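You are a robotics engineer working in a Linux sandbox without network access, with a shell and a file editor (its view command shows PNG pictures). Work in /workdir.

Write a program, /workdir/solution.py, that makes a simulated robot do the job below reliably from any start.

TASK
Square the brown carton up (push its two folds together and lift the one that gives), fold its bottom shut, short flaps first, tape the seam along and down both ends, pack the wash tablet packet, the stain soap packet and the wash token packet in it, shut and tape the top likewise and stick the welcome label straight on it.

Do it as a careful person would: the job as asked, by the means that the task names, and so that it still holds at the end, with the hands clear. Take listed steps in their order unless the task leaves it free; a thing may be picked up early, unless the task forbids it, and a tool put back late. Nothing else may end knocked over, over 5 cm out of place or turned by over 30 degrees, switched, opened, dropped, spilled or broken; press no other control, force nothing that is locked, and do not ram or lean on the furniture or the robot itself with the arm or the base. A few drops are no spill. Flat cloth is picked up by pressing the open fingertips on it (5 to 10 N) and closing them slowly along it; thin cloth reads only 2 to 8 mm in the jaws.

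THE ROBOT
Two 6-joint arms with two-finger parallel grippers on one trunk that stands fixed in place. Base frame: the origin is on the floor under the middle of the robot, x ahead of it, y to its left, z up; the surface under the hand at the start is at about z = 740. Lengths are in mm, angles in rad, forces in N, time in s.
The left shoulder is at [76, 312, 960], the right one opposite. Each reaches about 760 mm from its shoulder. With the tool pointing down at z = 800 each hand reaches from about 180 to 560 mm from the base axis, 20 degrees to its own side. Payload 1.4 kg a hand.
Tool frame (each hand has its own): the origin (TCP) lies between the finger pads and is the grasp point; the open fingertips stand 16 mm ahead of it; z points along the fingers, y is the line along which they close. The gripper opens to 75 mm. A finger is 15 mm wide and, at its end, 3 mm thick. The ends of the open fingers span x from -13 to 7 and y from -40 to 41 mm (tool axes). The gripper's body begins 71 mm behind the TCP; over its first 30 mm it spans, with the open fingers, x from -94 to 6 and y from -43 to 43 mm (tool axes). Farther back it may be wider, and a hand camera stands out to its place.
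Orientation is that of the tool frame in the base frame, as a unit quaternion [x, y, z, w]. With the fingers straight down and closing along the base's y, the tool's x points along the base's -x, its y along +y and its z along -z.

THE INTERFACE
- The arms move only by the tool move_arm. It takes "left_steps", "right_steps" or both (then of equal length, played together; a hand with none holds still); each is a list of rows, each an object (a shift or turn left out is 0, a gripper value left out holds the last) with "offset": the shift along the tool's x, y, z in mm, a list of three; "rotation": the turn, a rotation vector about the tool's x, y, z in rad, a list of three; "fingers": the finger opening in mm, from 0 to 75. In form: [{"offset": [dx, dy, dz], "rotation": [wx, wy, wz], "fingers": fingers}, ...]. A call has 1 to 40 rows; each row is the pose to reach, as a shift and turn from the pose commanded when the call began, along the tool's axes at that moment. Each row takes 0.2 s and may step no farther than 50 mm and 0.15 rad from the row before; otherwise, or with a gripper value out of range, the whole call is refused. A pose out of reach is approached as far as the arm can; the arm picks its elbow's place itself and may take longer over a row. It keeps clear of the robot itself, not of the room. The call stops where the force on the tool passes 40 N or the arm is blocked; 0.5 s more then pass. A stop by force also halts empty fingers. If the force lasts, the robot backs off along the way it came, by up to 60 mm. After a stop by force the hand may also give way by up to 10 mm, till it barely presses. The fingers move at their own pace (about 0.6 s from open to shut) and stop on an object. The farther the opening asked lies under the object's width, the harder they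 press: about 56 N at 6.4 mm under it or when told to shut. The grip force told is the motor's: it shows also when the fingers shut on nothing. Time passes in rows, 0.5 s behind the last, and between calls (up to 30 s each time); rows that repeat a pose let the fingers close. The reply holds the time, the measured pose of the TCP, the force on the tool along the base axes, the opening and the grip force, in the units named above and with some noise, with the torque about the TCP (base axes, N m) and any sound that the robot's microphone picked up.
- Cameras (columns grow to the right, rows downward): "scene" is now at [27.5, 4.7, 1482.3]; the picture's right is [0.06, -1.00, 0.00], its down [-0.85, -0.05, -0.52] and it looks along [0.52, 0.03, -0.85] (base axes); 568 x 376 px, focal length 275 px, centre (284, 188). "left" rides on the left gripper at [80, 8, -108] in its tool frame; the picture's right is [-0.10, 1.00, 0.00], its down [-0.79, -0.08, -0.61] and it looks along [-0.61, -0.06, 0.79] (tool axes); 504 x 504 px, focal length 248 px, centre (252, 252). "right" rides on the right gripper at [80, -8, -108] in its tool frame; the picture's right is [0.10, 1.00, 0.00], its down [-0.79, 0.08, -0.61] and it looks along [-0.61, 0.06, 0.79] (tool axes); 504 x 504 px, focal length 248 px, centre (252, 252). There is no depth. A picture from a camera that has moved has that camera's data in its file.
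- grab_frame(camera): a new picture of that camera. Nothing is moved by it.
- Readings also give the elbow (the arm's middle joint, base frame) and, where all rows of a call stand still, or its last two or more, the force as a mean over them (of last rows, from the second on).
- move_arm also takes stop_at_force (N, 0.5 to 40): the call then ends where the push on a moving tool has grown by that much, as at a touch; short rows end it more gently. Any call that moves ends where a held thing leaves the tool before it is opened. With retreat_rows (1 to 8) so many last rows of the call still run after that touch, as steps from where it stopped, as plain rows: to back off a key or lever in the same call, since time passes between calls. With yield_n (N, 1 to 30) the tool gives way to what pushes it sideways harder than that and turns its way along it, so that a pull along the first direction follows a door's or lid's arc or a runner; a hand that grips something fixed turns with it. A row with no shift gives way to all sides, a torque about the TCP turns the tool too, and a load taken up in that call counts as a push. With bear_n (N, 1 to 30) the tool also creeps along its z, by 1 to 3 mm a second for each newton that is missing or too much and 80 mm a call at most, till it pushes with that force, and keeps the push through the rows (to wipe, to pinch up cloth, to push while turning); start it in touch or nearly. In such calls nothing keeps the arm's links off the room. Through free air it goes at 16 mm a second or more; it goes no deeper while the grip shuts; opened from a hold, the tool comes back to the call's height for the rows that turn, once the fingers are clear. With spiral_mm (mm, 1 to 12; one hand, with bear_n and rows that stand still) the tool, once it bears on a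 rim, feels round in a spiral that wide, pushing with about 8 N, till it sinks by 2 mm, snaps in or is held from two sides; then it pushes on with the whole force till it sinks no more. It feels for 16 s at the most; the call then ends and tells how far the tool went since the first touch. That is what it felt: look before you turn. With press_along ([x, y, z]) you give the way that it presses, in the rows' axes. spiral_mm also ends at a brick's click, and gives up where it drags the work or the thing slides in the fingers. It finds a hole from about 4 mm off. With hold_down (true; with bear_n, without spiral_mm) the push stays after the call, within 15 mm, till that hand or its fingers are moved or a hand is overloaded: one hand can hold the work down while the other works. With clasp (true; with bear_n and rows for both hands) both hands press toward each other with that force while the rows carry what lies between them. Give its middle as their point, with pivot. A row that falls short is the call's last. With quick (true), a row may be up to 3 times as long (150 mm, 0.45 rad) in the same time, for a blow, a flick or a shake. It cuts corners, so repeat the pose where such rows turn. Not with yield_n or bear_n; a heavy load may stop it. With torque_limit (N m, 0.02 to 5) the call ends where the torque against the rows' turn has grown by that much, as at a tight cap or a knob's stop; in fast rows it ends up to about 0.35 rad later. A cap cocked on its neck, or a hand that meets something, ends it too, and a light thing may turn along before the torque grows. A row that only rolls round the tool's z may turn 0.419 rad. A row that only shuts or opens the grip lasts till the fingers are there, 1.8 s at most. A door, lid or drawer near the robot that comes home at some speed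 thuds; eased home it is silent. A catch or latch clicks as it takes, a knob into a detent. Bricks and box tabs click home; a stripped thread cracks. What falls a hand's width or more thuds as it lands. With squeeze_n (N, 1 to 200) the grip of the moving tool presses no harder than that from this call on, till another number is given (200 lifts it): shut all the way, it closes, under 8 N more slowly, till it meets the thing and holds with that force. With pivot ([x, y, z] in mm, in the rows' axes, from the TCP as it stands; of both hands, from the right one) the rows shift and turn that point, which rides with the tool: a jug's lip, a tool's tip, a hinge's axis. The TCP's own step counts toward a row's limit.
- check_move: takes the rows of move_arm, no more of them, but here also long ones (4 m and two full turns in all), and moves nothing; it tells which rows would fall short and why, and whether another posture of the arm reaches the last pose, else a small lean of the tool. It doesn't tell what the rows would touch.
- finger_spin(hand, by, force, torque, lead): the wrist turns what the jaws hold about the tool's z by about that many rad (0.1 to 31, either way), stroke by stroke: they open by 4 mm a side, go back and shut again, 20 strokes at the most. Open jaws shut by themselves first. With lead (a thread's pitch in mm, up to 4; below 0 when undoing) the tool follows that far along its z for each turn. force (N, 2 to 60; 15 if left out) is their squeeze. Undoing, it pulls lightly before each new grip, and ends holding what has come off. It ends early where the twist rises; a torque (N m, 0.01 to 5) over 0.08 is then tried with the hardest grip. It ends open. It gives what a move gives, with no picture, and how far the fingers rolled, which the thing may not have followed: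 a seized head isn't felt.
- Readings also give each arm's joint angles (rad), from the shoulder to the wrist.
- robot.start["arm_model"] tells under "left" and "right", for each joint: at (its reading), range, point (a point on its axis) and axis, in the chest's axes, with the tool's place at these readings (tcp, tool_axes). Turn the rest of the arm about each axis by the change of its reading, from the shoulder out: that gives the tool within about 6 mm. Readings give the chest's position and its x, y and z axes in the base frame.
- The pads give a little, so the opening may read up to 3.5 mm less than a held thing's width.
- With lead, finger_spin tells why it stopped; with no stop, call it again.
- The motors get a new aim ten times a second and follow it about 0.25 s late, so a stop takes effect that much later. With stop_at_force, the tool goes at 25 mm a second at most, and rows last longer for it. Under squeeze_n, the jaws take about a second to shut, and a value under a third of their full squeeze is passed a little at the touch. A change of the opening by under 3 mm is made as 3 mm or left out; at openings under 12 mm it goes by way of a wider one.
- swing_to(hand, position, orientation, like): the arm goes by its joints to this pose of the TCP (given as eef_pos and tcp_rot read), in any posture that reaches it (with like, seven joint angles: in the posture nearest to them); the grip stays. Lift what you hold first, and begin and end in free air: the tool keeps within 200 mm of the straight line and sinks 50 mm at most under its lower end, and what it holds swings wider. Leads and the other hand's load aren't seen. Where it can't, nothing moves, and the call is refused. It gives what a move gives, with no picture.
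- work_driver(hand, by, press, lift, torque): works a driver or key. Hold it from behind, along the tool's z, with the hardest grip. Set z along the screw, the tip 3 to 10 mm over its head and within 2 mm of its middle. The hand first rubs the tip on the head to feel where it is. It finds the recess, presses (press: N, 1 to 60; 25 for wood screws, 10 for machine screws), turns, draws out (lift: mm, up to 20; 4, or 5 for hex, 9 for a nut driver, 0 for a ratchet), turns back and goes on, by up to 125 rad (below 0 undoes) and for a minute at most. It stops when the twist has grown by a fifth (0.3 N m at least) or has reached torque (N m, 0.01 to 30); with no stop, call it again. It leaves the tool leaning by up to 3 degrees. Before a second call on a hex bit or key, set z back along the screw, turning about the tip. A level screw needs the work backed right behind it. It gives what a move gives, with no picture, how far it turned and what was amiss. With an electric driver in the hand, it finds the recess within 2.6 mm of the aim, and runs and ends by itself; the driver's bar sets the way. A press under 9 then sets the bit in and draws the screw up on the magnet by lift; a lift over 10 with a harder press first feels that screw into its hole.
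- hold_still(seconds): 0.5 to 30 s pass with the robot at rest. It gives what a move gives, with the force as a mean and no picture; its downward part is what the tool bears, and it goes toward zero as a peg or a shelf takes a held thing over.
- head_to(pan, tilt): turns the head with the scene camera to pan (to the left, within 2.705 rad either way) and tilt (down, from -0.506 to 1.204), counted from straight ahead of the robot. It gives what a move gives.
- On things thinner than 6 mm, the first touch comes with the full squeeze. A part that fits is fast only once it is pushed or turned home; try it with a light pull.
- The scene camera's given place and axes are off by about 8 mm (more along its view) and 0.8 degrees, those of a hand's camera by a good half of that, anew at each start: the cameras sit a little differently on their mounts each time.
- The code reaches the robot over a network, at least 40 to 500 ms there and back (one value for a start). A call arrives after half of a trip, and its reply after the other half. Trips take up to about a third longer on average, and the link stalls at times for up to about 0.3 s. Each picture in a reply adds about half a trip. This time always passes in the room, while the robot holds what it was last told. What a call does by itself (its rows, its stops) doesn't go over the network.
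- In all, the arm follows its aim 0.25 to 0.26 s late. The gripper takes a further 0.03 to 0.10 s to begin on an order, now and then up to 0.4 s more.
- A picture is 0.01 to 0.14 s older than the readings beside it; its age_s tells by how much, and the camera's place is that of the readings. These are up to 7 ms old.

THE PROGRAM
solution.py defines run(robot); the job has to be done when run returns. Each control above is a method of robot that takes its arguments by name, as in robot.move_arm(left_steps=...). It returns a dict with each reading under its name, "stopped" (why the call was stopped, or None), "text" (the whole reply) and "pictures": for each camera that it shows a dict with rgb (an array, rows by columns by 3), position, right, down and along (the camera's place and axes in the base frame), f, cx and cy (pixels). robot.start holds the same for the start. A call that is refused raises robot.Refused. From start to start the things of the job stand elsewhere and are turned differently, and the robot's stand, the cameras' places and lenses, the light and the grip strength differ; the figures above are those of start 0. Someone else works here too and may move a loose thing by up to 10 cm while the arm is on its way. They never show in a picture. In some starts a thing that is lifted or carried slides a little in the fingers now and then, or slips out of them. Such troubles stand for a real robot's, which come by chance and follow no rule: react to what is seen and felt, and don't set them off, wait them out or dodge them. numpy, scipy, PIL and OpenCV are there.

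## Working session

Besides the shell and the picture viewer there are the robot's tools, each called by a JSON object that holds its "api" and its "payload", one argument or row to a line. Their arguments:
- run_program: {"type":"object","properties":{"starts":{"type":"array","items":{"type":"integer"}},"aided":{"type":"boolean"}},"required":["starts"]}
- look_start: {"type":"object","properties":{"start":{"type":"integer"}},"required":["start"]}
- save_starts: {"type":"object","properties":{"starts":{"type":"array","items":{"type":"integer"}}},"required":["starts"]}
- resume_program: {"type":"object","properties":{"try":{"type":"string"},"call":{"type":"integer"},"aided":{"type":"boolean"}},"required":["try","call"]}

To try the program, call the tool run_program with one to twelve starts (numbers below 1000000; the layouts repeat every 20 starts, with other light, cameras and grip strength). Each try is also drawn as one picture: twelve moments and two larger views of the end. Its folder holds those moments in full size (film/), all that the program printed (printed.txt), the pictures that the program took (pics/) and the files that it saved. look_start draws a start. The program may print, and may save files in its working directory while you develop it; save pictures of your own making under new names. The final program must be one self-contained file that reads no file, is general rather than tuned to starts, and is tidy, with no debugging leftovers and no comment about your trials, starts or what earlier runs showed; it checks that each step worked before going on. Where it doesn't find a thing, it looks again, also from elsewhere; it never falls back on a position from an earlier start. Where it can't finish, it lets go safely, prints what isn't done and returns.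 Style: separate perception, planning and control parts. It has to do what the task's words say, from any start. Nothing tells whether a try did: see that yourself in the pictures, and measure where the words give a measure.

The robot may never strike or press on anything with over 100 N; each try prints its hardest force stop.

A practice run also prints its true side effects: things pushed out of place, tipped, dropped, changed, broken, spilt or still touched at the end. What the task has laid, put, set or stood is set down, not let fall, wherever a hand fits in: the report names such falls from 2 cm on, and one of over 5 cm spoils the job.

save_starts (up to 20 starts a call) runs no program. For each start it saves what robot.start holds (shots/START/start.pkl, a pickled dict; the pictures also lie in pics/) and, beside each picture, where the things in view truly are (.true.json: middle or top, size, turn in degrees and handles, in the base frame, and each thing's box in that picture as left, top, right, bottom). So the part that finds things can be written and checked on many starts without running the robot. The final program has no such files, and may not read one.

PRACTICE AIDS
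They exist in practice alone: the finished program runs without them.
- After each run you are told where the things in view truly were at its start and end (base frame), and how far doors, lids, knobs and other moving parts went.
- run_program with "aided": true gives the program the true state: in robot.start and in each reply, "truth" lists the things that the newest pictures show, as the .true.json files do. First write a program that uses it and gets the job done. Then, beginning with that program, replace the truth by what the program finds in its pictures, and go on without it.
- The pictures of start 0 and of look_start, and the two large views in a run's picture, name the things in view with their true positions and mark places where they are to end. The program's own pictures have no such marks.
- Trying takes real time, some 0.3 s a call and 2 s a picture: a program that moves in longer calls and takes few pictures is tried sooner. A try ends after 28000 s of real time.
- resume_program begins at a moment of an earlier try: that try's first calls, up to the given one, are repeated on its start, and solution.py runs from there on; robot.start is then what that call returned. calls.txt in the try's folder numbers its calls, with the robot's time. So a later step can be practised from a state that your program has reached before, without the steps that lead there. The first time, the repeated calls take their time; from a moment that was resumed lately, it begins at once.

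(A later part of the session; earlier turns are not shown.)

```bash
cd /workdir; cat src/d_outlines.py src/f_finders.py
```

```text
# ======================================================================================================================
# Perception: fitting outlines to pictures
# ======================================================================================================================


def tone(rgb):
    """Brightness, redness and yellowness on scales that light and shade only shift."""
    r, g, b = np.moveaxis(np.log(rgb + 12), -1, 0)
    return np.stack([0.2 * (r + g + b), r - g, g - b], -1)


class View:
    """A picture, the pose of its camera (x right, y down, z along) and the robot's parts that may hide things."""

    def __init__(self, picture, pose, hiding):
        self.pose = pose
        self.hiding = hiding[np.linalg.norm(hiding[:, :3] - place(pose), axis=1) > hiding[:, 3] + 25]
        self.f, self.centre = picture["f"], np.array([picture["cx"], picture["cy"]]) - 0.5
        self.raw = np.ascontiguousarray(picture["rgb"], np.uint8)
        self.rgb = cv2.GaussianBlur(self.raw.astype(np.float32), (0, 0), 0.7)
        self.size = np.array(self.rgb.shape[1::-1])

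    def put(self, pose):
        """Correct the camera's pose."""
        self.hiding, self.pose = carry_balls(pose @ inv(self.pose), self.hiding), pose

    def project(self, points, pose=None):
        p = carry(inv(self.pose if pose is None else pose), points)
        return self.f * p[..., :2] / np.maximum(p[..., 2:], 1.0) + self.centre

    def rays(self, pixels):
        pixels = np.asarray(pixels, float)
        return np.concatenate([(pixels - self.centre) / self.f, np.ones_like(pixels[..., :1])], -1)

    def on_level(self, pixels, z):
        """Where the rays through pixels meet a level plane."""
        rays = self.rays(pixels) @ self.pose[:3, :3].T
        return place(self.pose) + rays * (z - self.pose[2, 3]) / np.minimum(rays[..., 2:], -1e-3)

    def tones(self):
        return tone(self.rgb)

    def hidden(self):
        """Mask of the pixels that the robot may cover."""
        mask = np.zeros(self.size[::-1], np.uint8)
        p = carry(inv(self.pose), self.hiding[:, :3])
        for pixel, ball, radius in zip(self.project(self.hiding[:, :3]), p, self.hiding[:, 3]):
            if ball[2] > radius and np.abs(pixel).max() < 2000:
                size = self.f * radius / ball[2] * (np.linalg.norm(ball) / ball[2]) ** 0.5
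                cv2.circle(mask, pixel.round().astype(int).tolist(), int(size), 1, -1)
        return mask > 0

    def sample(self, image, pixels):
        uv = np.asarray(pixels, np.float32).reshape(len(pixels), -1, 2)
        found = cv2.remap(np.asarray(image, np.float32), uv[..., 0], uv[..., 1], cv2.INTER_LINEAR, borderMode=cv2.BORDER_REPLICATE)
        return found.reshape(np.shape(pixels)[:-1] + image.shape[2:])

    def shows(self, points, blocks=(), pose=None, border=4):
        """Which points lie in the picture, hidden neither by the robot nor by the blocks."""
        pose = self.pose if pose is None else pose
        uv, eye = self.project(points, pose), place(pose)
        seen = ((uv > border) & (uv < self.size - border)).all(-1) & ((points - eye) @ pose[:3, 2] > 20)
        reach = np.linalg.norm(points - eye, axis=-1)
        balls = carry(pose @ inv(self.pose), self.hiding[:, :3]) - eye
        depth = unit(points - eye) @ balls.T
        seen &= ~(((balls ** 2).sum(1) - depth ** 2 < self.hiding[:, 3] ** 2) & (depth > 0) & (depth < reach[:, None])).any(1)
        return seen & ~pierced(blocks, eye, points, 1 - 1.0 / reach)


def pierced(blocks, eye, points, until):
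    """Which of the rays from the eye toward the points enter a block before the fraction `until` of their way."""
    hit = np.zeros(len(points), bool)
    for block in blocks:
        start, way = carry(inv(block.pose), eye), (points - eye) @ block.pose[:3, :3] + 1e-9
        half = np.maximum(block.half - 0.1, 0.05)
        a, b = (-half - start) / way, (half - start) / way
        enter, leave = np.minimum(a, b).max(1), np.maximum(a, b).min(1)
        hit |= (enter < leave) & (enter < until) & (leave > 0)
    return hit


def rim_points(block, eye, spacing):
    """Points on the edges that outline a block as seen from the eye, and the ways of those edges, in its own frame."""
    eye, points, ways = carry(inv(block.pose), eye), [], []
    for a in range(3):
        b, c = (a + 1) % 3, (a + 2) % 3
        count = int(2 * block.half[a] / spacing)
        for s, t in itertools.product((-1, 1), repeat=2):
            if count and (s * eye[b] > block.half[b]) != (t * eye[c] > block.half[c]):
                p = np.zeros((count, 3))
                p[:, a] = (np.arange(count) + 0.5 - count / 2) * 2 * block.half[a] / count
                p[:, b], p[:, c] = s * block.half[b], t * block.half[c]
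                points.append(p)
                ways.append(np.tile(np.eye(3)[a], (count, 1)))
    return (np.concatenate(points), np.concatenate(ways)) if points else (np.zeros((0, 3)),) * 2


class Outline:
    """Sample points on the visible edges of blocks in one view, and how edge-like the picture is across each."""

    def __init__(self, view, pose, blocks, behind, reach, spacing=6.0):
        self.view, eye = view, place(pose)
        rims = [rim_points(b, eye, max(4.0, spacing * np.linalg.norm(place(b.pose) - eye) / view.f)) for b in blocks]
        self.owner = np.concatenate([np.full(len(p), i) for i, (p, _) in enumerate(rims)])
        local, ways = (np.concatenate(part) for part in zip(*rims))
        self.local = local / np.array([b.half for b in blocks])[self.owner]
        poses = np.array([b.pose for b in blocks])[self.owner]
        points, ways = self.points(blocks), np.einsum("nij,nj->ni", poses[:, :3, :3], ways)
        out = unit(np.cross(points - eye, ways))
        out *= np.sign(np.sum(out * (points - place(poses)), 1))[:, None]
        keep = view.shows(points, list(blocks) + list(behind) + ROBOT_BLOCKS[:1], pose)
        self.owner, self.local, points, ways, out = (a[keep] for a in (self.owner, self.local, points, ways, out))
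        self.pixels = view.project(points, pose)
        along = unit(view.project(points + ways, pose) - self.pixels + 1e-9)
        self.normals = along[:, ::-1] * [1, -1]
        self.normals *= np.sign(np.sum(self.normals * (view.project(points + out, pose) - self.pixels), 1))[:, None]
        self.free = ~pierced(blocks, eye, points + 5 * out, 1.6)
        self.at = self.likely = np.zeros((0, 2 * reach + 1))
        if keep.any():
            steps = np.arange(-reach - 2, reach + 3)[:, None] * self.normals[:, None]
            rgb = np.mean([view.sample(view.rgb, (self.pixels + k * along)[:, None] + steps) for k in (-1.5, 0, 1.5)], 0)
            slope = np.linalg.norm(rgb[:, 2:] - rgb[:, :-2], axis=-1)
            before, here, after = slope[:, :-2], slope[:, 1:-1], slope[:, 2:]
            peak = (here >= before) & (here > after) & (here > 4)
            self.at = np.arange(-reach, reach + 1) + peak * (after - before) / (2 * np.maximum(2 * here - before - after, 1e-6))
            inner, outer = tone(rgb[:, :-4]), tone(rgb[:, 4:])
            contrast = np.sum((inner - outer) ** 2, -1)
            self.likely = peak * contrast / (contrast + 0.2 ** 2)

    def points(self, blocks):
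        poses, halves = np.array([b.pose for b in blocks])[self.owner], np.array([b.half for b in blocks])[self.owner]
        return np.einsum("nij,nj->ni", poses[:, :3, :3], self.local * halves) + place(poses)

    def offsets(self, blocks, pose):
        """How far the samples move across their edges when blocks and camera take other poses."""
        return np.sum((self.view.project(self.points(blocks), pose) - self.pixels) * self.normals, 1)


def fit_outline(views, model, spread, start=None, behind=(), rounds=4, tries=400):
    """Find the numbers x for which the edges of model(x) = (blocks, camera poses) lie on edges in the views.

    x is expected within `spread` of zero. Returns x, its information matrix and the share of the outline that was found.
    """
    spread = np.asarray(spread, float)
    x = np.zeros(len(spread)) if start is None else start / spread
    rng = np.random.default_rng(0)
    for n in range(rounds):
        searching = n == 0 and tries > 0
        reach = 40 if searching else 12 if n == 1 else 6
        blocks, poses = model(x * spread)
        outlines = [Outline(v, T, blocks, behind, reach) for v, T in zip(views, poses)]
        likely, at = np.concatenate([o.likely for o in outlines]), np.concatenate([o.at for o in outlines])
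        if len(at) < 8:
            return x * spread, np.diag(spread ** -2), 0.0
        weight = np.where(np.concatenate([o.free for o in outlines]), 1.0, 0.35)
        J = []
        for dx in 0.01 * np.eye(len(x)):
            blocks, poses = model((x + dx) * spread)
            J.append(100 * np.concatenate([o.offsets(blocks, T) for o, T in zip(outlines, poses)]))
        J = np.array(J).T
        best = np.argsort(-likely, 1)[:, :7 if searching else 3]
        likely, at = np.take_along_axis(likely, best, 1), np.take_along_axis(at, best, 1)
        steps = np.r_[np.zeros((1, len(x))), rng.normal(size=(tries if searching else 0, len(x))) - x]
        for blur in (6, 4, 3, 2, 1.5, 1) if searching else (3, 2, 1.2, 0.8, 0.8)[max(0, n - 1):]:
            for _ in range(3):
                miss = at - (steps @ J.T)[..., None]
                match = likely * np.exp(-0.5 * (miss / blur) ** 2)
                share = match / (match.sum(-1, keepdims=True) + 0.15) * weight[:, None] / (4 * blur ** 2)
                H = (J.T * share.sum(-1)[:, None, :]) @ J + np.eye(len(x))
                pull = (share * miss).sum(-1) @ J - (x + steps)
                steps = steps + np.linalg.solve(H, pull[..., None])[..., 0]
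            score = match.max(-1) @ weight - ((x + steps) ** 2).sum(1)
            order = np.argsort(-score)[:max(1, len(steps) // 3)]
            steps, H, match = steps[order], H[order], match[order]
        x = x + steps[0]
    found = np.sum((match[0].max(-1) > 0.15) & (weight == 1)) / max(8, np.sum(weight == 1))
    return x * spread, H[0] / np.outer(spread, spread), found


# ======================================================================================================================
# Perception: finding the things
# ======================================================================================================================

COLOURS = {     # least and greatest brightness, redness and yellowness
    "table": ((1.8, 0.42, -0.2), (2.7, 1.2, 0.14)), "card": ((2.2, -0.02, 0.15), (3.25, 0.25, 0.44)),
    "tape": ((2.2, 0.2, 0.47), (3.15, 0.75, 1.1)), "red": ((2.72, 0.55, -0.2), (3.2, 1.4, 0.2)),
    "white": ((3.05, -0.14, -0.14), (4, 0.09, 0.11)), "blue": ((1.8, -1.3, -1.4), (3.2, -0.28, -0.42)),
    "green": ((1.8, -1.5, 0.2), (3.2, -0.42, 1.1)), "yellow": ((2.3, -0.12, 0.72), (3.3, 0.17, 1.8))}


def coloured(view, colours):
    return np.any([cv2.inRange(view.tones, *COLOURS[c]) for c in colours], 0) & ~view.hidden


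def patches(mask, bridge=1):
    """The pixels of each connected patch of a mask, largest first; gaps of some pixels are bridged."""
    labels, _ = ndimage.label(cv2.dilate(np.uint8(mask), np.ones((bridge, bridge))))
    labels *= mask
    sizes = np.bincount(labels.ravel())[1:]
    return [np.argwhere(labels == k + 1)[:, ::-1] for k in np.argsort(-sizes)[:12] if sizes[k] >= 12]


def filled(view, pixels, mask=None):
    """Mask of the convex hull of some pixels, drawn into a given mask or a new one."""
    mask = np.zeros(view.size[::-1], np.uint8) if mask is None else mask
    return cv2.fillConvexPoly(mask, cv2.convexHull(np.int32(8 * np.clip(pixels, -3000, 3000))), 1, shift=3)


def silhouette(view, blocks):
    mask = np.zeros(view.size[::-1], np.uint8)
    for block in blocks:
        if (carry(inv(view.pose), block.corners())[:, 2] > 0).all():
            filled(view, view.project(block.corners()), mask)
    return mask > 0


def open_to_view(view, blocks):
    return ~view.hidden & ~silhouette(view, list(blocks) + ROBOT_BLOCKS[:1])


def find_table(view):
    """Corners of the part of the table top that the view shows."""
    found = patches(ndimage.binary_opening(coloured(view, ["table"]), iterations=2), 3)
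    if not found or len(found[0]) < 4000:
        raise Trouble("the table is not in sight")
    return cv2.convexHull(np.float32(view.on_level(found[0], TABLE)[:, :2]))[:, 0]


def inside(table, points):
    """How far points lie within the table's rim."""
    rim = ConvexHull(table).equations
    return -(np.asarray(points)[..., :2] @ rim[:, :2].T + rim[:, 2]).max(-1)


def overlaid(view, thing, patch, known, yaw, level):
    """Share of overlap and pose of a thing that is shifted, at one yaw, until its silhouette covers a patch best."""
    def middle(mask):
        moments = cv2.moments(np.uint8(mask))
        return np.array([moments["m10"], moments["m01"]]) / max(moments["m00"], 1)

    def drawn():
        return silhouette(view, thing.outline(pose)) & known

    centre = middle(patch)
    spot = view.on_level(centre, level)
    pose = flat_pose(*spot[:2], thing.level, yaw)
    for _ in range(2):
        mask = drawn()
        pose = shift(spot - view.on_level(middle(mask) if mask.any() else centre, level)) @ pose
    x, y, w, h = cv2.boundingRect(np.uint8(patch))
    reach, window = 2 + max(w, h) // 6, np.s_[max(0, y - h // 2):y + h + h // 2, max(0, x - w // 2):x + w + w // 2]
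    shifts = np.moveaxis(np.mgrid[-reach:reach + 1, -reach:reach + 1][::-1], 0, -1)
    common = cv2.matchTemplate(np.pad(np.float32(patch[window]), reach), np.float32(drawn()[window]), cv2.TM_CCORR)
    best = np.unravel_index(np.argmax(common - 0.5 * np.sum(shifts ** 2, -1)), common.shape)
    pose = shift(view.on_level(centre + shifts[best], level) - spot) @ pose
    mask = drawn()
    return (mask & patch).sum() / (mask | patch).sum(), pose


def rough_poses(view, thing, table, behind=()):
    """Poses at which a thing's silhouette covers a patch of its colours, each with the share of overlap; best first."""
    corners = np.concatenate([b.corners() for b in thing.parts])
    top = thing.level + corners[:, 2].max()
    space = np.array([(x, y, z) for x, y in table for z in (TABLE, top)])
    mask = coloured(view, thing.colours)
    if np.all(carry(inv(view.pose), space)[:, 2] > 0):
        mask &= filled(view, view.project(space)) > 0
    known = open_to_view(view, behind)
    scale = view.f / (view.pose[2, 3] - top + 100)
    if thing in PACKETS:
        near = ndimage.distance_transform_edt(~mask) < 8 * scale + 1
        for pixels in patches(coloured(view, ["white"])):
            if len(pixels) < 5000 * scale ** 2 and near[pixels[:, 1], pixels[:, 0]].mean() > 0.1:
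                mask[pixels[:, 1], pixels[:, 0]] = True
    found = []
    for pixels in patches(mask & known, 2 + int(scale * (20 if thing is GUN else 6 if thing in PACKETS else 0)))[:4]:
        patch = filled(view, pixels) > 0
        if len(thing.parts) > 1:
            patch[:] = False
            patch[pixels[:, 1], pixels[:, 0]] = True
        patch &= known
        tried = [overlaid(view, thing, patch, known, yaw, (thing.level + top) / 2) for yaw in np.arange(0, thing.period - 1e-3, 7.5 * DEG)]
        scores = np.array([score for score, _ in tried])
        found += [tried[k] for k in np.flatnonzero((scores >= np.roll(scores, 1)) & (scores > np.roll(scores, -1)))]
    return sorted([f for f in found if inside(table, place(f[1])) > -30], key=lambda f: -f[0])


def slid(pose, x):
    """A pose shifted over the table by x[0], x[1] and turned about the vertical through it by x[2]."""
    return moved_to(turn(EZ, x[2]) @ pose, place(pose) + [x[0], x[1], 0])


def refine(views, thing, pose, behind=()):
    """Fit a thing's outline to the views, from a pose nearby. Returns a mark up to 2, the pose and the change of shape."""
    cameras = [view.pose for view in views]
    x, _, share = fit_outline(views, lambda x: (thing.outline(slid(pose, x), x[3:]), cameras), np.r_[8, 8, 0.12, thing.doubt],
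                              None, behind, tries=150)
    right, seen = 0, 1
    for view in views:
        drawn = silhouette(view, thing.outline(slid(pose, x), x[3:])) & open_to_view(view, behind)
        right, seen = right + np.sum(drawn & ~coloured(view, ["table"])), seen + drawn.sum()
    return share + right / seen, slid(pose, x), x[3:]


def find(views, thing, table, behind=(), last=None):
    """Pose, change of shape and mark of a thing, which is sought by its colours and where it was last; None if not seen."""
    guesses = []
    if last is not None:
        spots = carry(last, thing.balls()[:, :3])
        views = sorted(views, key=lambda view: -view.shows(spots, behind).mean().round(1))
        guesses.append(last)
    rough = rough_poses(views[0], thing, table, behind)
    for overlap, pose in rough[:3]:
        if last is not None:
            pose = pose @ turn(EZ, wrap(yaw_of(pose) - yaw_of(last), thing.period) - yaw_of(pose) + yaw_of(last))
        elif isinstance(thing, Carton):
            pose = bottom_first(views[0], pose)
        if overlap > max(0.3, rough[0][0] - 0.12) and not any(np.less(gap_between(pose, g), (12, 0.15)).all() for g in guesses):
            guesses.append(pose)
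    mark, pose, change = max([refine(views, thing, pose, behind) for pose in guesses], key=lambda fit: fit[0], default=(0, 0, 0))
    return (pose, change, mark) if mark > 1.35 else None


def bottom_first(view, flat):
    """The flat carton's pose with x toward the fold that gives: its top layer is slit a short wall's width from the other."""
    def slit_darkness(pose):
        points = carry(pose, [((SHORT - LONG) / 2 + dx, y, 9) for dx in range(-14, 15, 2) for y in (-110, -90, -70, 70, 90, 110)])
        tones = tone(view.sample(view.rgb, view.project(points)))[:, 0].reshape(-1, 6)
        return (np.median(tones, 0) - tones.min(0)) @ view.shows(points, ROBOT_BLOCKS).reshape(-1, 6).all(0)
    return max((flat, flat @ turn(EZ, np.pi)), key=slit_darkness)


def level_frame(scene_view, hand_views, poses):
    """Settle heights and slopes, which rays alone leave open, by the things that lie on the table.

    Returns a correction of all poses, a further one of the scene camera, and the things' poses.
    """
    things, middle = list(poses), shift(450, 0, TABLE)

    def unpack(x):
        common = middle @ twist(np.r_[0, 0, x[:3], 0]) @ inv(middle)
        return common, twist(x[3:9]), {t: slid(poses[t], d) for t, d in zip(things, x[9:].reshape(-1, 3))}

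    def model(x, count):
        common, camera, placed = unpack(x)
        cameras = [common @ v.pose for v in hand_views] + [common @ scene_view.pose @ camera]
        return [b for t in things for b in t.outline(placed[t])], cameras[:count]

    def together(y):
        return np.r_[y[:3], np.zeros(6), np.tile([y[3], y[4], 0], len(things))]

    rough, _, _ = fit_outline(hand_views, lambda y: model(together(y), len(hand_views)), [8, 0.015, 0.015, 5, 5], rounds=2, tries=100)
    spread = np.r_[8, 0.015, 0.015, 5, 5, 8, 0.01, 0.01, 0.01, np.tile([8, 8, 0.1], len(things))]
    x, _, _ = fit_outline(hand_views + [scene_view], lambda x: model(x, None), spread, together(rough), rounds=4, tries=30)
    return unpack(x)
```

```bash
cd /workdir/dev/old; cat e2.py; echo ------; cat lib1.py; echo ------; cat x2.py
```

```text
def run(robot):
    b=Bot(robot); t=tr(b); o,ex,ey=cframe(b)
    def press(o,ex,F,z=0):
        return {h:(*loaded(h,*tipped(o+ex*x+ez*(zz+z),nat(h,o+ex*x,20)),-ez*F),0) for h,x,zz in (('left',-60,10),('right',180,12))}
    b.go(press(o,ex,0,100)); b.go(press(o,ex,0,10)); b.go(press(o,ex,6))
    b.go(press(np.array([385,90,740.]),ex,6),speed=10); tr(b); b.go(press(np.array([385,90,740.]),ex,0,100)); tr(b)
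    o,ex,ey=cframe(b)
    if o[0]>420: return
    RLf=lambda tl:frame(-ez*np.cos(np.radians(tl))+ex*np.sin(np.radians(tl)),-ey)
    RRf=lambda tl:frame(-ez*np.cos(np.radians(tl))-ex*np.sin(np.radians(tl)),-ey)
    RL=RLf(40); RR=RRf(40)
    tipL=lambda x,z:o+ex*x+ez*z-RL[:,2]*16
    tipR=lambda x,z:o+ex*x+ez*z-RR[:,2]*16
    b.go({'left':(tipL(-125,130),RL,0),'right':(tipR(275,130),RR,0)})
    b.go({'left':(tipL(-125,20),RL,0),'right':(tipR(275,20),RR,0)})
    b.go({'left':(tipL(-125,-5),RL,0),'right':(tipR(275,-5),RR,0)})
    zl=tip(b,'left')[2]-740; zr=tip(b,'right')[2]-740; hr=7.5
    b.go({'left':(tipL(-122,zl-1),RL,0),'right':(tipR(275,zr+hr),RR,0)})
    b.go({'left':(tipL(-110,zl-1),RL,0),'right':(tipR(258,zr+hr),RR,0)})
    for F,z in [(6,0),(8,10),(12,12),(16,12)]:
        b.go({'left':(*loaded('left',tipL(-112,zl-1),RL,ex*F),0),'right':(*loaded('right',tipR(262,zr+hr+z),RR,-ex*F),0)},speed=15); print('RES',W(b))
        if W(b)>6: break
    def arc(an,F,r=148):
        a=np.radians(an); d=ex*np.cos(a/2.5)+ez*np.sin(a/2.5)
        if an>90: d=ex*np.cos(np.radians(36))+ez*np.sin(np.radians(36))
        b.go({'left':(*loaded('left',tipL(-112,zl-1),RL,ex*F-ez*2),0),'right':(*loaded('right',tipR(110+152*np.cos(a)+3*np.sin(a),zr+3+r*np.sin(a)),RR,-d*F),0)},speed=8)
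        print('RES',an,F,'W',W(b),'F',b.r['right_ft_force'],b.r['left_ft_force'],T(b)['carton']['centre'] if 'carton' in T(b) else '')
    for an,F in [(15,9),(25,6),(35,5),(45,4),(60,4),(75,4)]: arc(an,F)
    RL=RLf(57); RR=RRf(55)
    for an,F in [(75,4),(90,4),(100,4),(110,4),(120,4),(130,4)]: arc(an,F)
    tr(b); b.pic('left'); b.pic('right')
    for an,F in [(120,0),(105,0),(90,0),(75,0),(60,0),(45,0)]: arc(an,F)
    robot.hold_still(seconds=5); tr(b); print('RES',W(b))
------

def T(b):
    return {t['name'].replace('brown carton ','').replace('brown ',''):t for t in b.r.get('truth',[])}
def tr(b,pic='scene'):
    if pic:
        r=b.robot.grab_frame(camera=pic); b.r=dict(b.r,truth=r['truth'])
    t=T(b); s=''
    if 'carton' in t: c=t['carton']; s+=f"carton {c['centre']} yaw {c['yaw']} tilt {c['tilt']} z {c['foot_top_z']} "
    A={''.join(w[0] for w in n.split()).upper():v['now'] for n,v in sorted(t.items()) if 'now' in v}
    W=A.get('LW',A.get('RW',180-A.get('BW',999)))
    s+=f'W={W:.1f} '+' '.join(f'{k}={v:.0f}' for k,v in A.items() if k[-1]=='F' and abs(v)>0.7)
    print('  TRUTH',s); return t
def path(b,P,**kw):
    """P: hand -> list of (p,R,f), one a row"""
    n=max(len(v) for v in P.values())
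    for i in range(0,n,40):
        a={}
        for h,rows in P.items():
            rows=(rows+[rows[-1]]*n)[i:min(i+40,n)]; p0,R0=b.cmd[h]
            for p,R,f in rows:
                q=ik(h,p,R)
                if margin(q)<0: print('  !! limit',h,p,q)
            a[h+'_steps']=[dict(offset=list(R0.T@(p-p0)),rotation=list(logR(R0.T@R)),**({} if f is None else {'fingers':f})) for p,R,f in rows]
            b.cmd[h]=(np.array(rows[-1][0],float),rows[-1][1])
        b.r=b.robot.move_arm(**a,**kw)
        for h in P: b.show(h)
        if 'sound' in b.r['text'] or 'heard' in b.r['text']: print([l for l in b.r['text'].split('\n') if 'sound' in l or 'heard' in l])
REC=[]
_show=Bot.show
def show(s,h):
    _show(s,h); REC.append((h,s.cmd[h],{k:v for k,v in s.r.items() if k not in('pictures','arm_model')})); pickle.dump(REC,open('rec.pkl','wb'))
Bot.show=show
def jac(h,q):
    p,R=fk(h,q); J=np.zeros((6,6))
    for i in range(6):
        d=q.copy(); d[i]+=1e-5; p2,R2=fk(h,d); J[:3,i]=(p2-p)/1e-5/1000; J[3:,i]=logR(R2@R.T)/1e-5
    return J
KQ=np.array([80,80,80,10,10,10.])
def loaded(h,p,R,F,at=(0,0,16),M=(0,0,0)):
    """command that brings the tool to p,R while it exerts F at the tool point 'at'"""
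    q=ik(h,p,R); F=np.array(F,float); W=np.r_[F,np.cross(R@np.array(at)/1000,F)+M]
    return fk(h,q+jac(h,q).T@W/KQ)
def W(b):
    t=T(b)
    for n,k in(('left wall',0),('right wall',0),('back wall',1)):
        if n in t: return round(180-t[n]['now'] if k else t[n]['now'],1)
def cframe(b):
    c=T(b)['carton']; a=np.radians(c['yaw']); return np.array([*c['centre'][:2],740.]),Rz(a)[:,0],Rz(a)[:,1]
ez=np.array([0,0,1.])
def tip(b,h):
    p,R=b.pose(h); return p+16*R[:,2]
def resume(b):
    import glob
    t=b.r['time']
    if t==0: return
    for f in sorted(glob.glob('/workdir/runs/*/rec.pkl'))[::-1]:
        try: rec=pickle.load(open(f,'rb'))
        except Exception: continue
        rec=[x for x in rec if x[2]['time']<=t+0.05]
        if rec and all(np.linalg.norm(np.array(rec[-1][2][h+'_eef_pos'])-b.pose(h)[0])<3 for h in SIDE) and t-rec[-1][2]['time']<15:
            for h,c,r in rec: b.cmd[h]=c
            REC.extend(rec); print('resumed from',f); return
    raise Exception('no record')
def nat(h,p,lean=0,roll=0):
    az=np.arctan2(p[1]-300*SIDE[h],p[0]-60)
    return Rz(az)@Ry(-np.radians(lean))@DOWN@Rz(np.radians(roll))
def tipped(p,R): return np.array(p,float)-16*R[:,2],R
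def line(a,b,step=15,turn=0.08):
    (p0,R0),(p1,R1)=a[:2],b[:2]; w=logR(R0.T@R1)
    n=max(1,int(np.ceil(max(np.linalg.norm(p1-p0)/step,np.linalg.norm(w)/turn))))
    return [(p0+(p1-p0)*k/n,R0@rv(w*k/n)) for k in range(1,n+1)]
def cen(b,n): return np.array(T(b)[n]['centre'])
def look(b):
    tr(b); print('RES',{k:(v['centre'],v.get('now')) for k,v in T(b).items() if 'wall' in k})
def clasp_pose(h,c,yaw,half,tau,pitch):
    s=SIDE[h]; Y=Rz(yaw)
    return tipped(c+Y@[0,s*half,0],Y@Ry(-np.radians(pitch))@Rx(-s*np.radians(tau))@DOWN)
def tumble(b,c0,yaw0,c1,yaw1,p0,p1,zup,F=7,tau=60,half=112):
    b.go({h:(*clasp_pose(h,c0+ez*100,yaw0,half+40,tau,p0),0) for h in SIDE})
    b.go({h:(*clasp_pose(h,c0,yaw0,half+30,tau,p0),0) for h in SIDE})
    b.go({h:(*clasp_pose(h,c0,yaw0,half,tau,p0),0) for h in SIDE},speed=8)
    def P(c,yaw,pi,F): return {h:(*loaded(h,*clasp_pose(h,c,yaw,half,tau,pi),Rz(yaw)@[0,-SIDE[h]*F,0]),0) for h in SIDE}
    b.go(P(c0,yaw0,p0,F),speed=5); look(b)
    up0=np.r_[c0[:2],zup]; up1=np.r_[c1[:2],zup]
    b.go(P(up0,yaw0,p0,F),speed=10); look(b)
    rows=[P(up0+(up1-up0)*u,yaw0+(yaw1-yaw0)*u,p0+(p1-p0)*u,F) for u in np.linspace(0,1,25)[1:]]
    path(b,{h:[r[h] for r in rows] for h in SIDE}); look(b)
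    b.go(P(c1,yaw1,p1,F),speed=6); look(b)
    b.go(P(c1,yaw1,p1,0),speed=5)
    b.go({h:(*clasp_pose(h,c1,yaw1,half+40,tau,p1),0) for h in SIDE},speed=8); look(b)
WALLS=['front','right','back','left']
def panels(Wd,fl={}):
    """name -> centre, axes (along hinge, away from hinge, normal), half sizes, pivot; box frame"""
    c,s=75*np.cos(np.radians(Wd)),75*np.sin(np.radians(Wd))
    K=np.array([[-110-c,s,0],[110-c,s,0],[110+c,-s,0],[-110+c,-s,0]]); P={}
    for i,w in enumerate(WALLS):
        a,b=K[i],K[(i+1)%4]; u=unit(b-a); n=np.cross(ez,u); m=(a+b)/2+1.5*n; h=46.7 if i%2 else 50.7; L=np.linalg.norm(b-a)/2
        P[w+' wall']=(m,np.c_[u,ez,n],np.array([L,h,1.5]),None)
        for e,en in((1,'top'),(-1,'bottom')):
            an=np.radians(fl.get(f'{w} {en} flap',0)); d=e*ez*np.cos(an)-n*np.sin(an); pv=m+e*h*ez
            P[f'{w} {en} flap']=(pv+38.2*d,np.c_[u,d,np.cross(u,d)],np.array([L-3,37.5,1.5]),pv)
    return P
def box(b,show=True):
    t=T(b); Wd=W(b)
    if Wd is None: Wd=b.__dict__.get('Wd',90)
    b.Wd=Wd
    fl={n:v['now'] for n,v in t.items() if 'flap' in n}; P=panels(Wd,fl); A=[];B=[]
    for n,v in t.items():
        n='front wall' if n=='carton' else n
        if n in P:
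            A.append(P[n][0]); B.append(v['centre'])
            if 'flap' in n: A.append(P[n][3]); B.append(v['pivot'])
    A=np.array(A);B=np.array(B); 
    if len(A)<4: print('BOX ?'); return None,None
    R=Rot.align_vectors(B-B.mean(0),A-A.mean(0))[0].as_matrix(); c=B.mean(0)-R@A.mean(0)
    if show: print('BOX',c,'yaw %.1f'%np.degrees(np.arctan2(R[1,0],R[0,0])),'X',np.round(R[:,0]*100),'Z',np.round(R[:,2]*100),'W',Wd,' '.join('%s=%.0f'%(''.join(w[0] for w in n.split()[:2]).upper(),a) for n,a in sorted(fl.items()) if abs(a)>1),'res %.1f'%np.abs(A@R.T+c-B).max())
    return c,R
def look(b,pic='scene'):
    r=b.robot.grab_frame(camera=pic); b.r=dict(b.r,truth=r['truth']); return box(b)
def clasp_pose(h,c,yaw,half,spin,lean,dz=0):
    s=SIDE[h]; Y=Rz(yaw)
    R=Y@Ry(-lean)@Rx(s*np.radians(11))@Ry(lean)@Ry(-np.radians(spin))@Rx(-s*np.pi/2)@DOWN
    return tipped(c+Y@[0,s*half,0]+Y@Ry(-np.radians(spin))@[-s*dz*.7,0,-s*dz*.7]*1,R)
def tumble(b,c0,yaw0,c1,yaw1,p0,p1,zup,F=5,half=114,dz=0):
    up0=np.r_[c0[:2],zup]; up1=np.r_[c1[:2],zup]
    keys=[(c0+ez*40,yaw0,40,p0),(c0,yaw0,25,p0),(c0,yaw0,-12,p0),(up0,yaw0,-12,p0),(up1,yaw1,-12,p1),(c1,yaw1,-12,p1),(c1,yaw1,30,p1)]
    L={h:max(np.radians(np.arange(-80,81,5)),key=lambda l:min(.3,*[margin(ik(h,*clasp_pose(h,c,y,half+d,sp,l))+[0,0,0,0,0.2,0]) for c,y,d,sp in keys])-abs(l)*.05) for h in SIDE}; print('lean',L)
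    G=lambda c,yaw,d,sp:{h:(*clasp_pose(h,c,yaw,half+d,sp,L[h],dz=dz),0) for h in SIDE}
    b.go(G(c0+ez*40,yaw0,40,p0)); b.go(G(c0,yaw0,25,p0)); b.go(G(c0,yaw0,2,p0),speed=8)
    def P(c,yaw,pi,F): return {h:(*loaded(h,*clasp_pose(h,c,yaw,half,pi,L[h],dz=dz),Rz(yaw)@[0,-SIDE[h]*F,.5]),0) for h in SIDE}
    b.go(P(c0,yaw0,p0,F),speed=4); look(b)
    b.go(P(up0,yaw0,p0,F),speed=10); look(b)
    rows=[P(up0+(up1-up0)*u,yaw0+(yaw1-yaw0)*u,p0+(p1-p0)*u,F) for u in np.linspace(0,1,25)[1:]]
    path(b,{h:[r[h] for r in rows] for h in SIDE}); look(b)
    b.go(P(c1,yaw1,p1,F),speed=6); look(b)
    b.go(P(c1,yaw1,p1,0),speed=5)
    b.go(G(c1,yaw1,30,p1),speed=8); look(b)
def show(s,h):
    if any('out of reach' in k for k in s.r):
        print('  !!',[(k,v) for k,v in s.r.items() if 'out of reach' in k]); s.cmd={k:s.pose(k) for k in SIDE}
    _show(s,h); REC.append((h,s.cmd[h],{k:v for k,v in s.r.items() if k not in('pictures','arm_model')})); pickle.dump(REC,open('rec.pkl','wb'))
Bot.show=show
------
def turn_by_flap(A,hand,box,goal,side):
    way=blend(box,goal,np.linspace(0,1,7))
    G=np.array([shift(x,side*76.5,LONG_HINGE+FLAP-12)@turn(EY,t)@DOWN@turn(EZ,r) for x in(0,) for t in np.arange(-60,61,10)*DEG for r in(0,np.pi)])
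    P=way[None]@G[:,None]
    i,m,c=choose(hand,P,0.3*(1+G[:,2,2]),hand_balls(hand,30),A.scene.blocks(['carton']),A.balls(OTHER[hand])); log('turn',i,m,c)
    A.travel(hand,shift(0,0,50)@P[i,0],50); A.follow({hand:P[i,0]},12); A.settle({hand:P[i,0]}); A.grip(hand,0)
    A.follow({hand:shift(0,0,3)@P[i]},12,.08); A.settle({hand:P[i,-1]}); A.grip(hand,50); A.follow({hand:shift(0,0,50)@P[i,-1]})
def flap_touch(box,s,a,r,lean,F=0,roll=0):
    a=a*DEG; hand='left' if s>0 else 'right'
    T=box@shift(0,s*76.5,LONG_HINGE)@turn(EX,s*a)@shift(0,s*4.5,r)
    R=moved_to(box@turn(EX,-s*lean*DEG)@DOWN,place(T))@inv(TIP)
    return pressing(hand,R,-s*F*T[:3,1])
def run(robot):
    STATE['c0']=69; A=begin(robot); box=facing(upright(true_box(A,expect=flat_pose(378.5,-2.7,866.4,-96.4*DEG))),-np.pi/2)@turn(EZ,np.pi/2); true_scene(A)
    def G(inset,depth): return {h:box@shift(-42,SIDE[h]*(110-inset),SHORT_HINGE-depth)@DOWN@inv(TIP) for h in HANDS}
    A.follow(G(10,-35),10); A.follow(G(18,-35),10,fingers={h:60 for h in HANDS},rest=2); A.settle(G(18,-35))
    A.follow(G(18,15),5); true_box(A,None); A.follow(G(18,28),4); true_box(A,None)
    A.follow(G(10,28),2,fingers={h:(60,35) for h in HANDS},squeeze_n=15); true_box(A,None)
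    A.follow(G(3,28),2,fingers={h:(35,16) for h in HANDS},rest=2); true_box(A,None)
    A.follow(G(2,28),2,fingers={h:11 for h in HANDS},rest=3); true_box(A,None); log(A.reply['left_finger_force'],A.reply['right_finger_force']); A.picture('left')
    A.follow(G(15,28),4,fingers={h:(11,55) for h in HANDS},squeeze_n=200); A.follow(G(15,-40),8); 
    box=facing(upright(true_box(A,expect=box@turn(EZ,-np.pi/2))),-np.pi/2)
    A.scene.things['carton']=carton_blocks(box,upper=(0,88*DEG)); save(A)
    A.travel('left',shift(330,380,1020)@turn(EY,-.5)@DOWN,0)
    turn_by_flap(A,'right',box,flat_pose(400,0,place(box)[2],-np.pi),-1)
    box=facing(upright(true_box(A,expect=flat_pose(400,0,866.4,0))),0); A.scene.things['carton']=carton_blocks(box,upper=(0,88*DEG))
    for h in HANDS: A.travel(h,shift(0,SIDE[h]*25,0)@flap_touch(box,SIDE[h],0,58,35),0)
    save(A,box=box)
    def arc(L,F,r=58,lean=35):
        A.follow({h:[flap_touch(box,SIDE[h],a,r,lean,F) for a in L] for h in HANDS},6); true_box(A,None)
    arc([0],1); arc([10,20,30],2); arc([40,50,60],2); arc([70,80,90],2,55); arc([90],4,55); arc([90],8,55); A.picture('left')
    arc([90,75,60,45,30,15],0); true_box(A); save(A)
if __name__=='__main__':
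    STATE['dry']=1; save=lambda A,**k:0
    run(Fake({h:shift(350,SIDE[h]*75,960)@turn(EX,-SIDE[h]*.1)@turn(EY,-.2)@DOWN for h in HANDS}))
```

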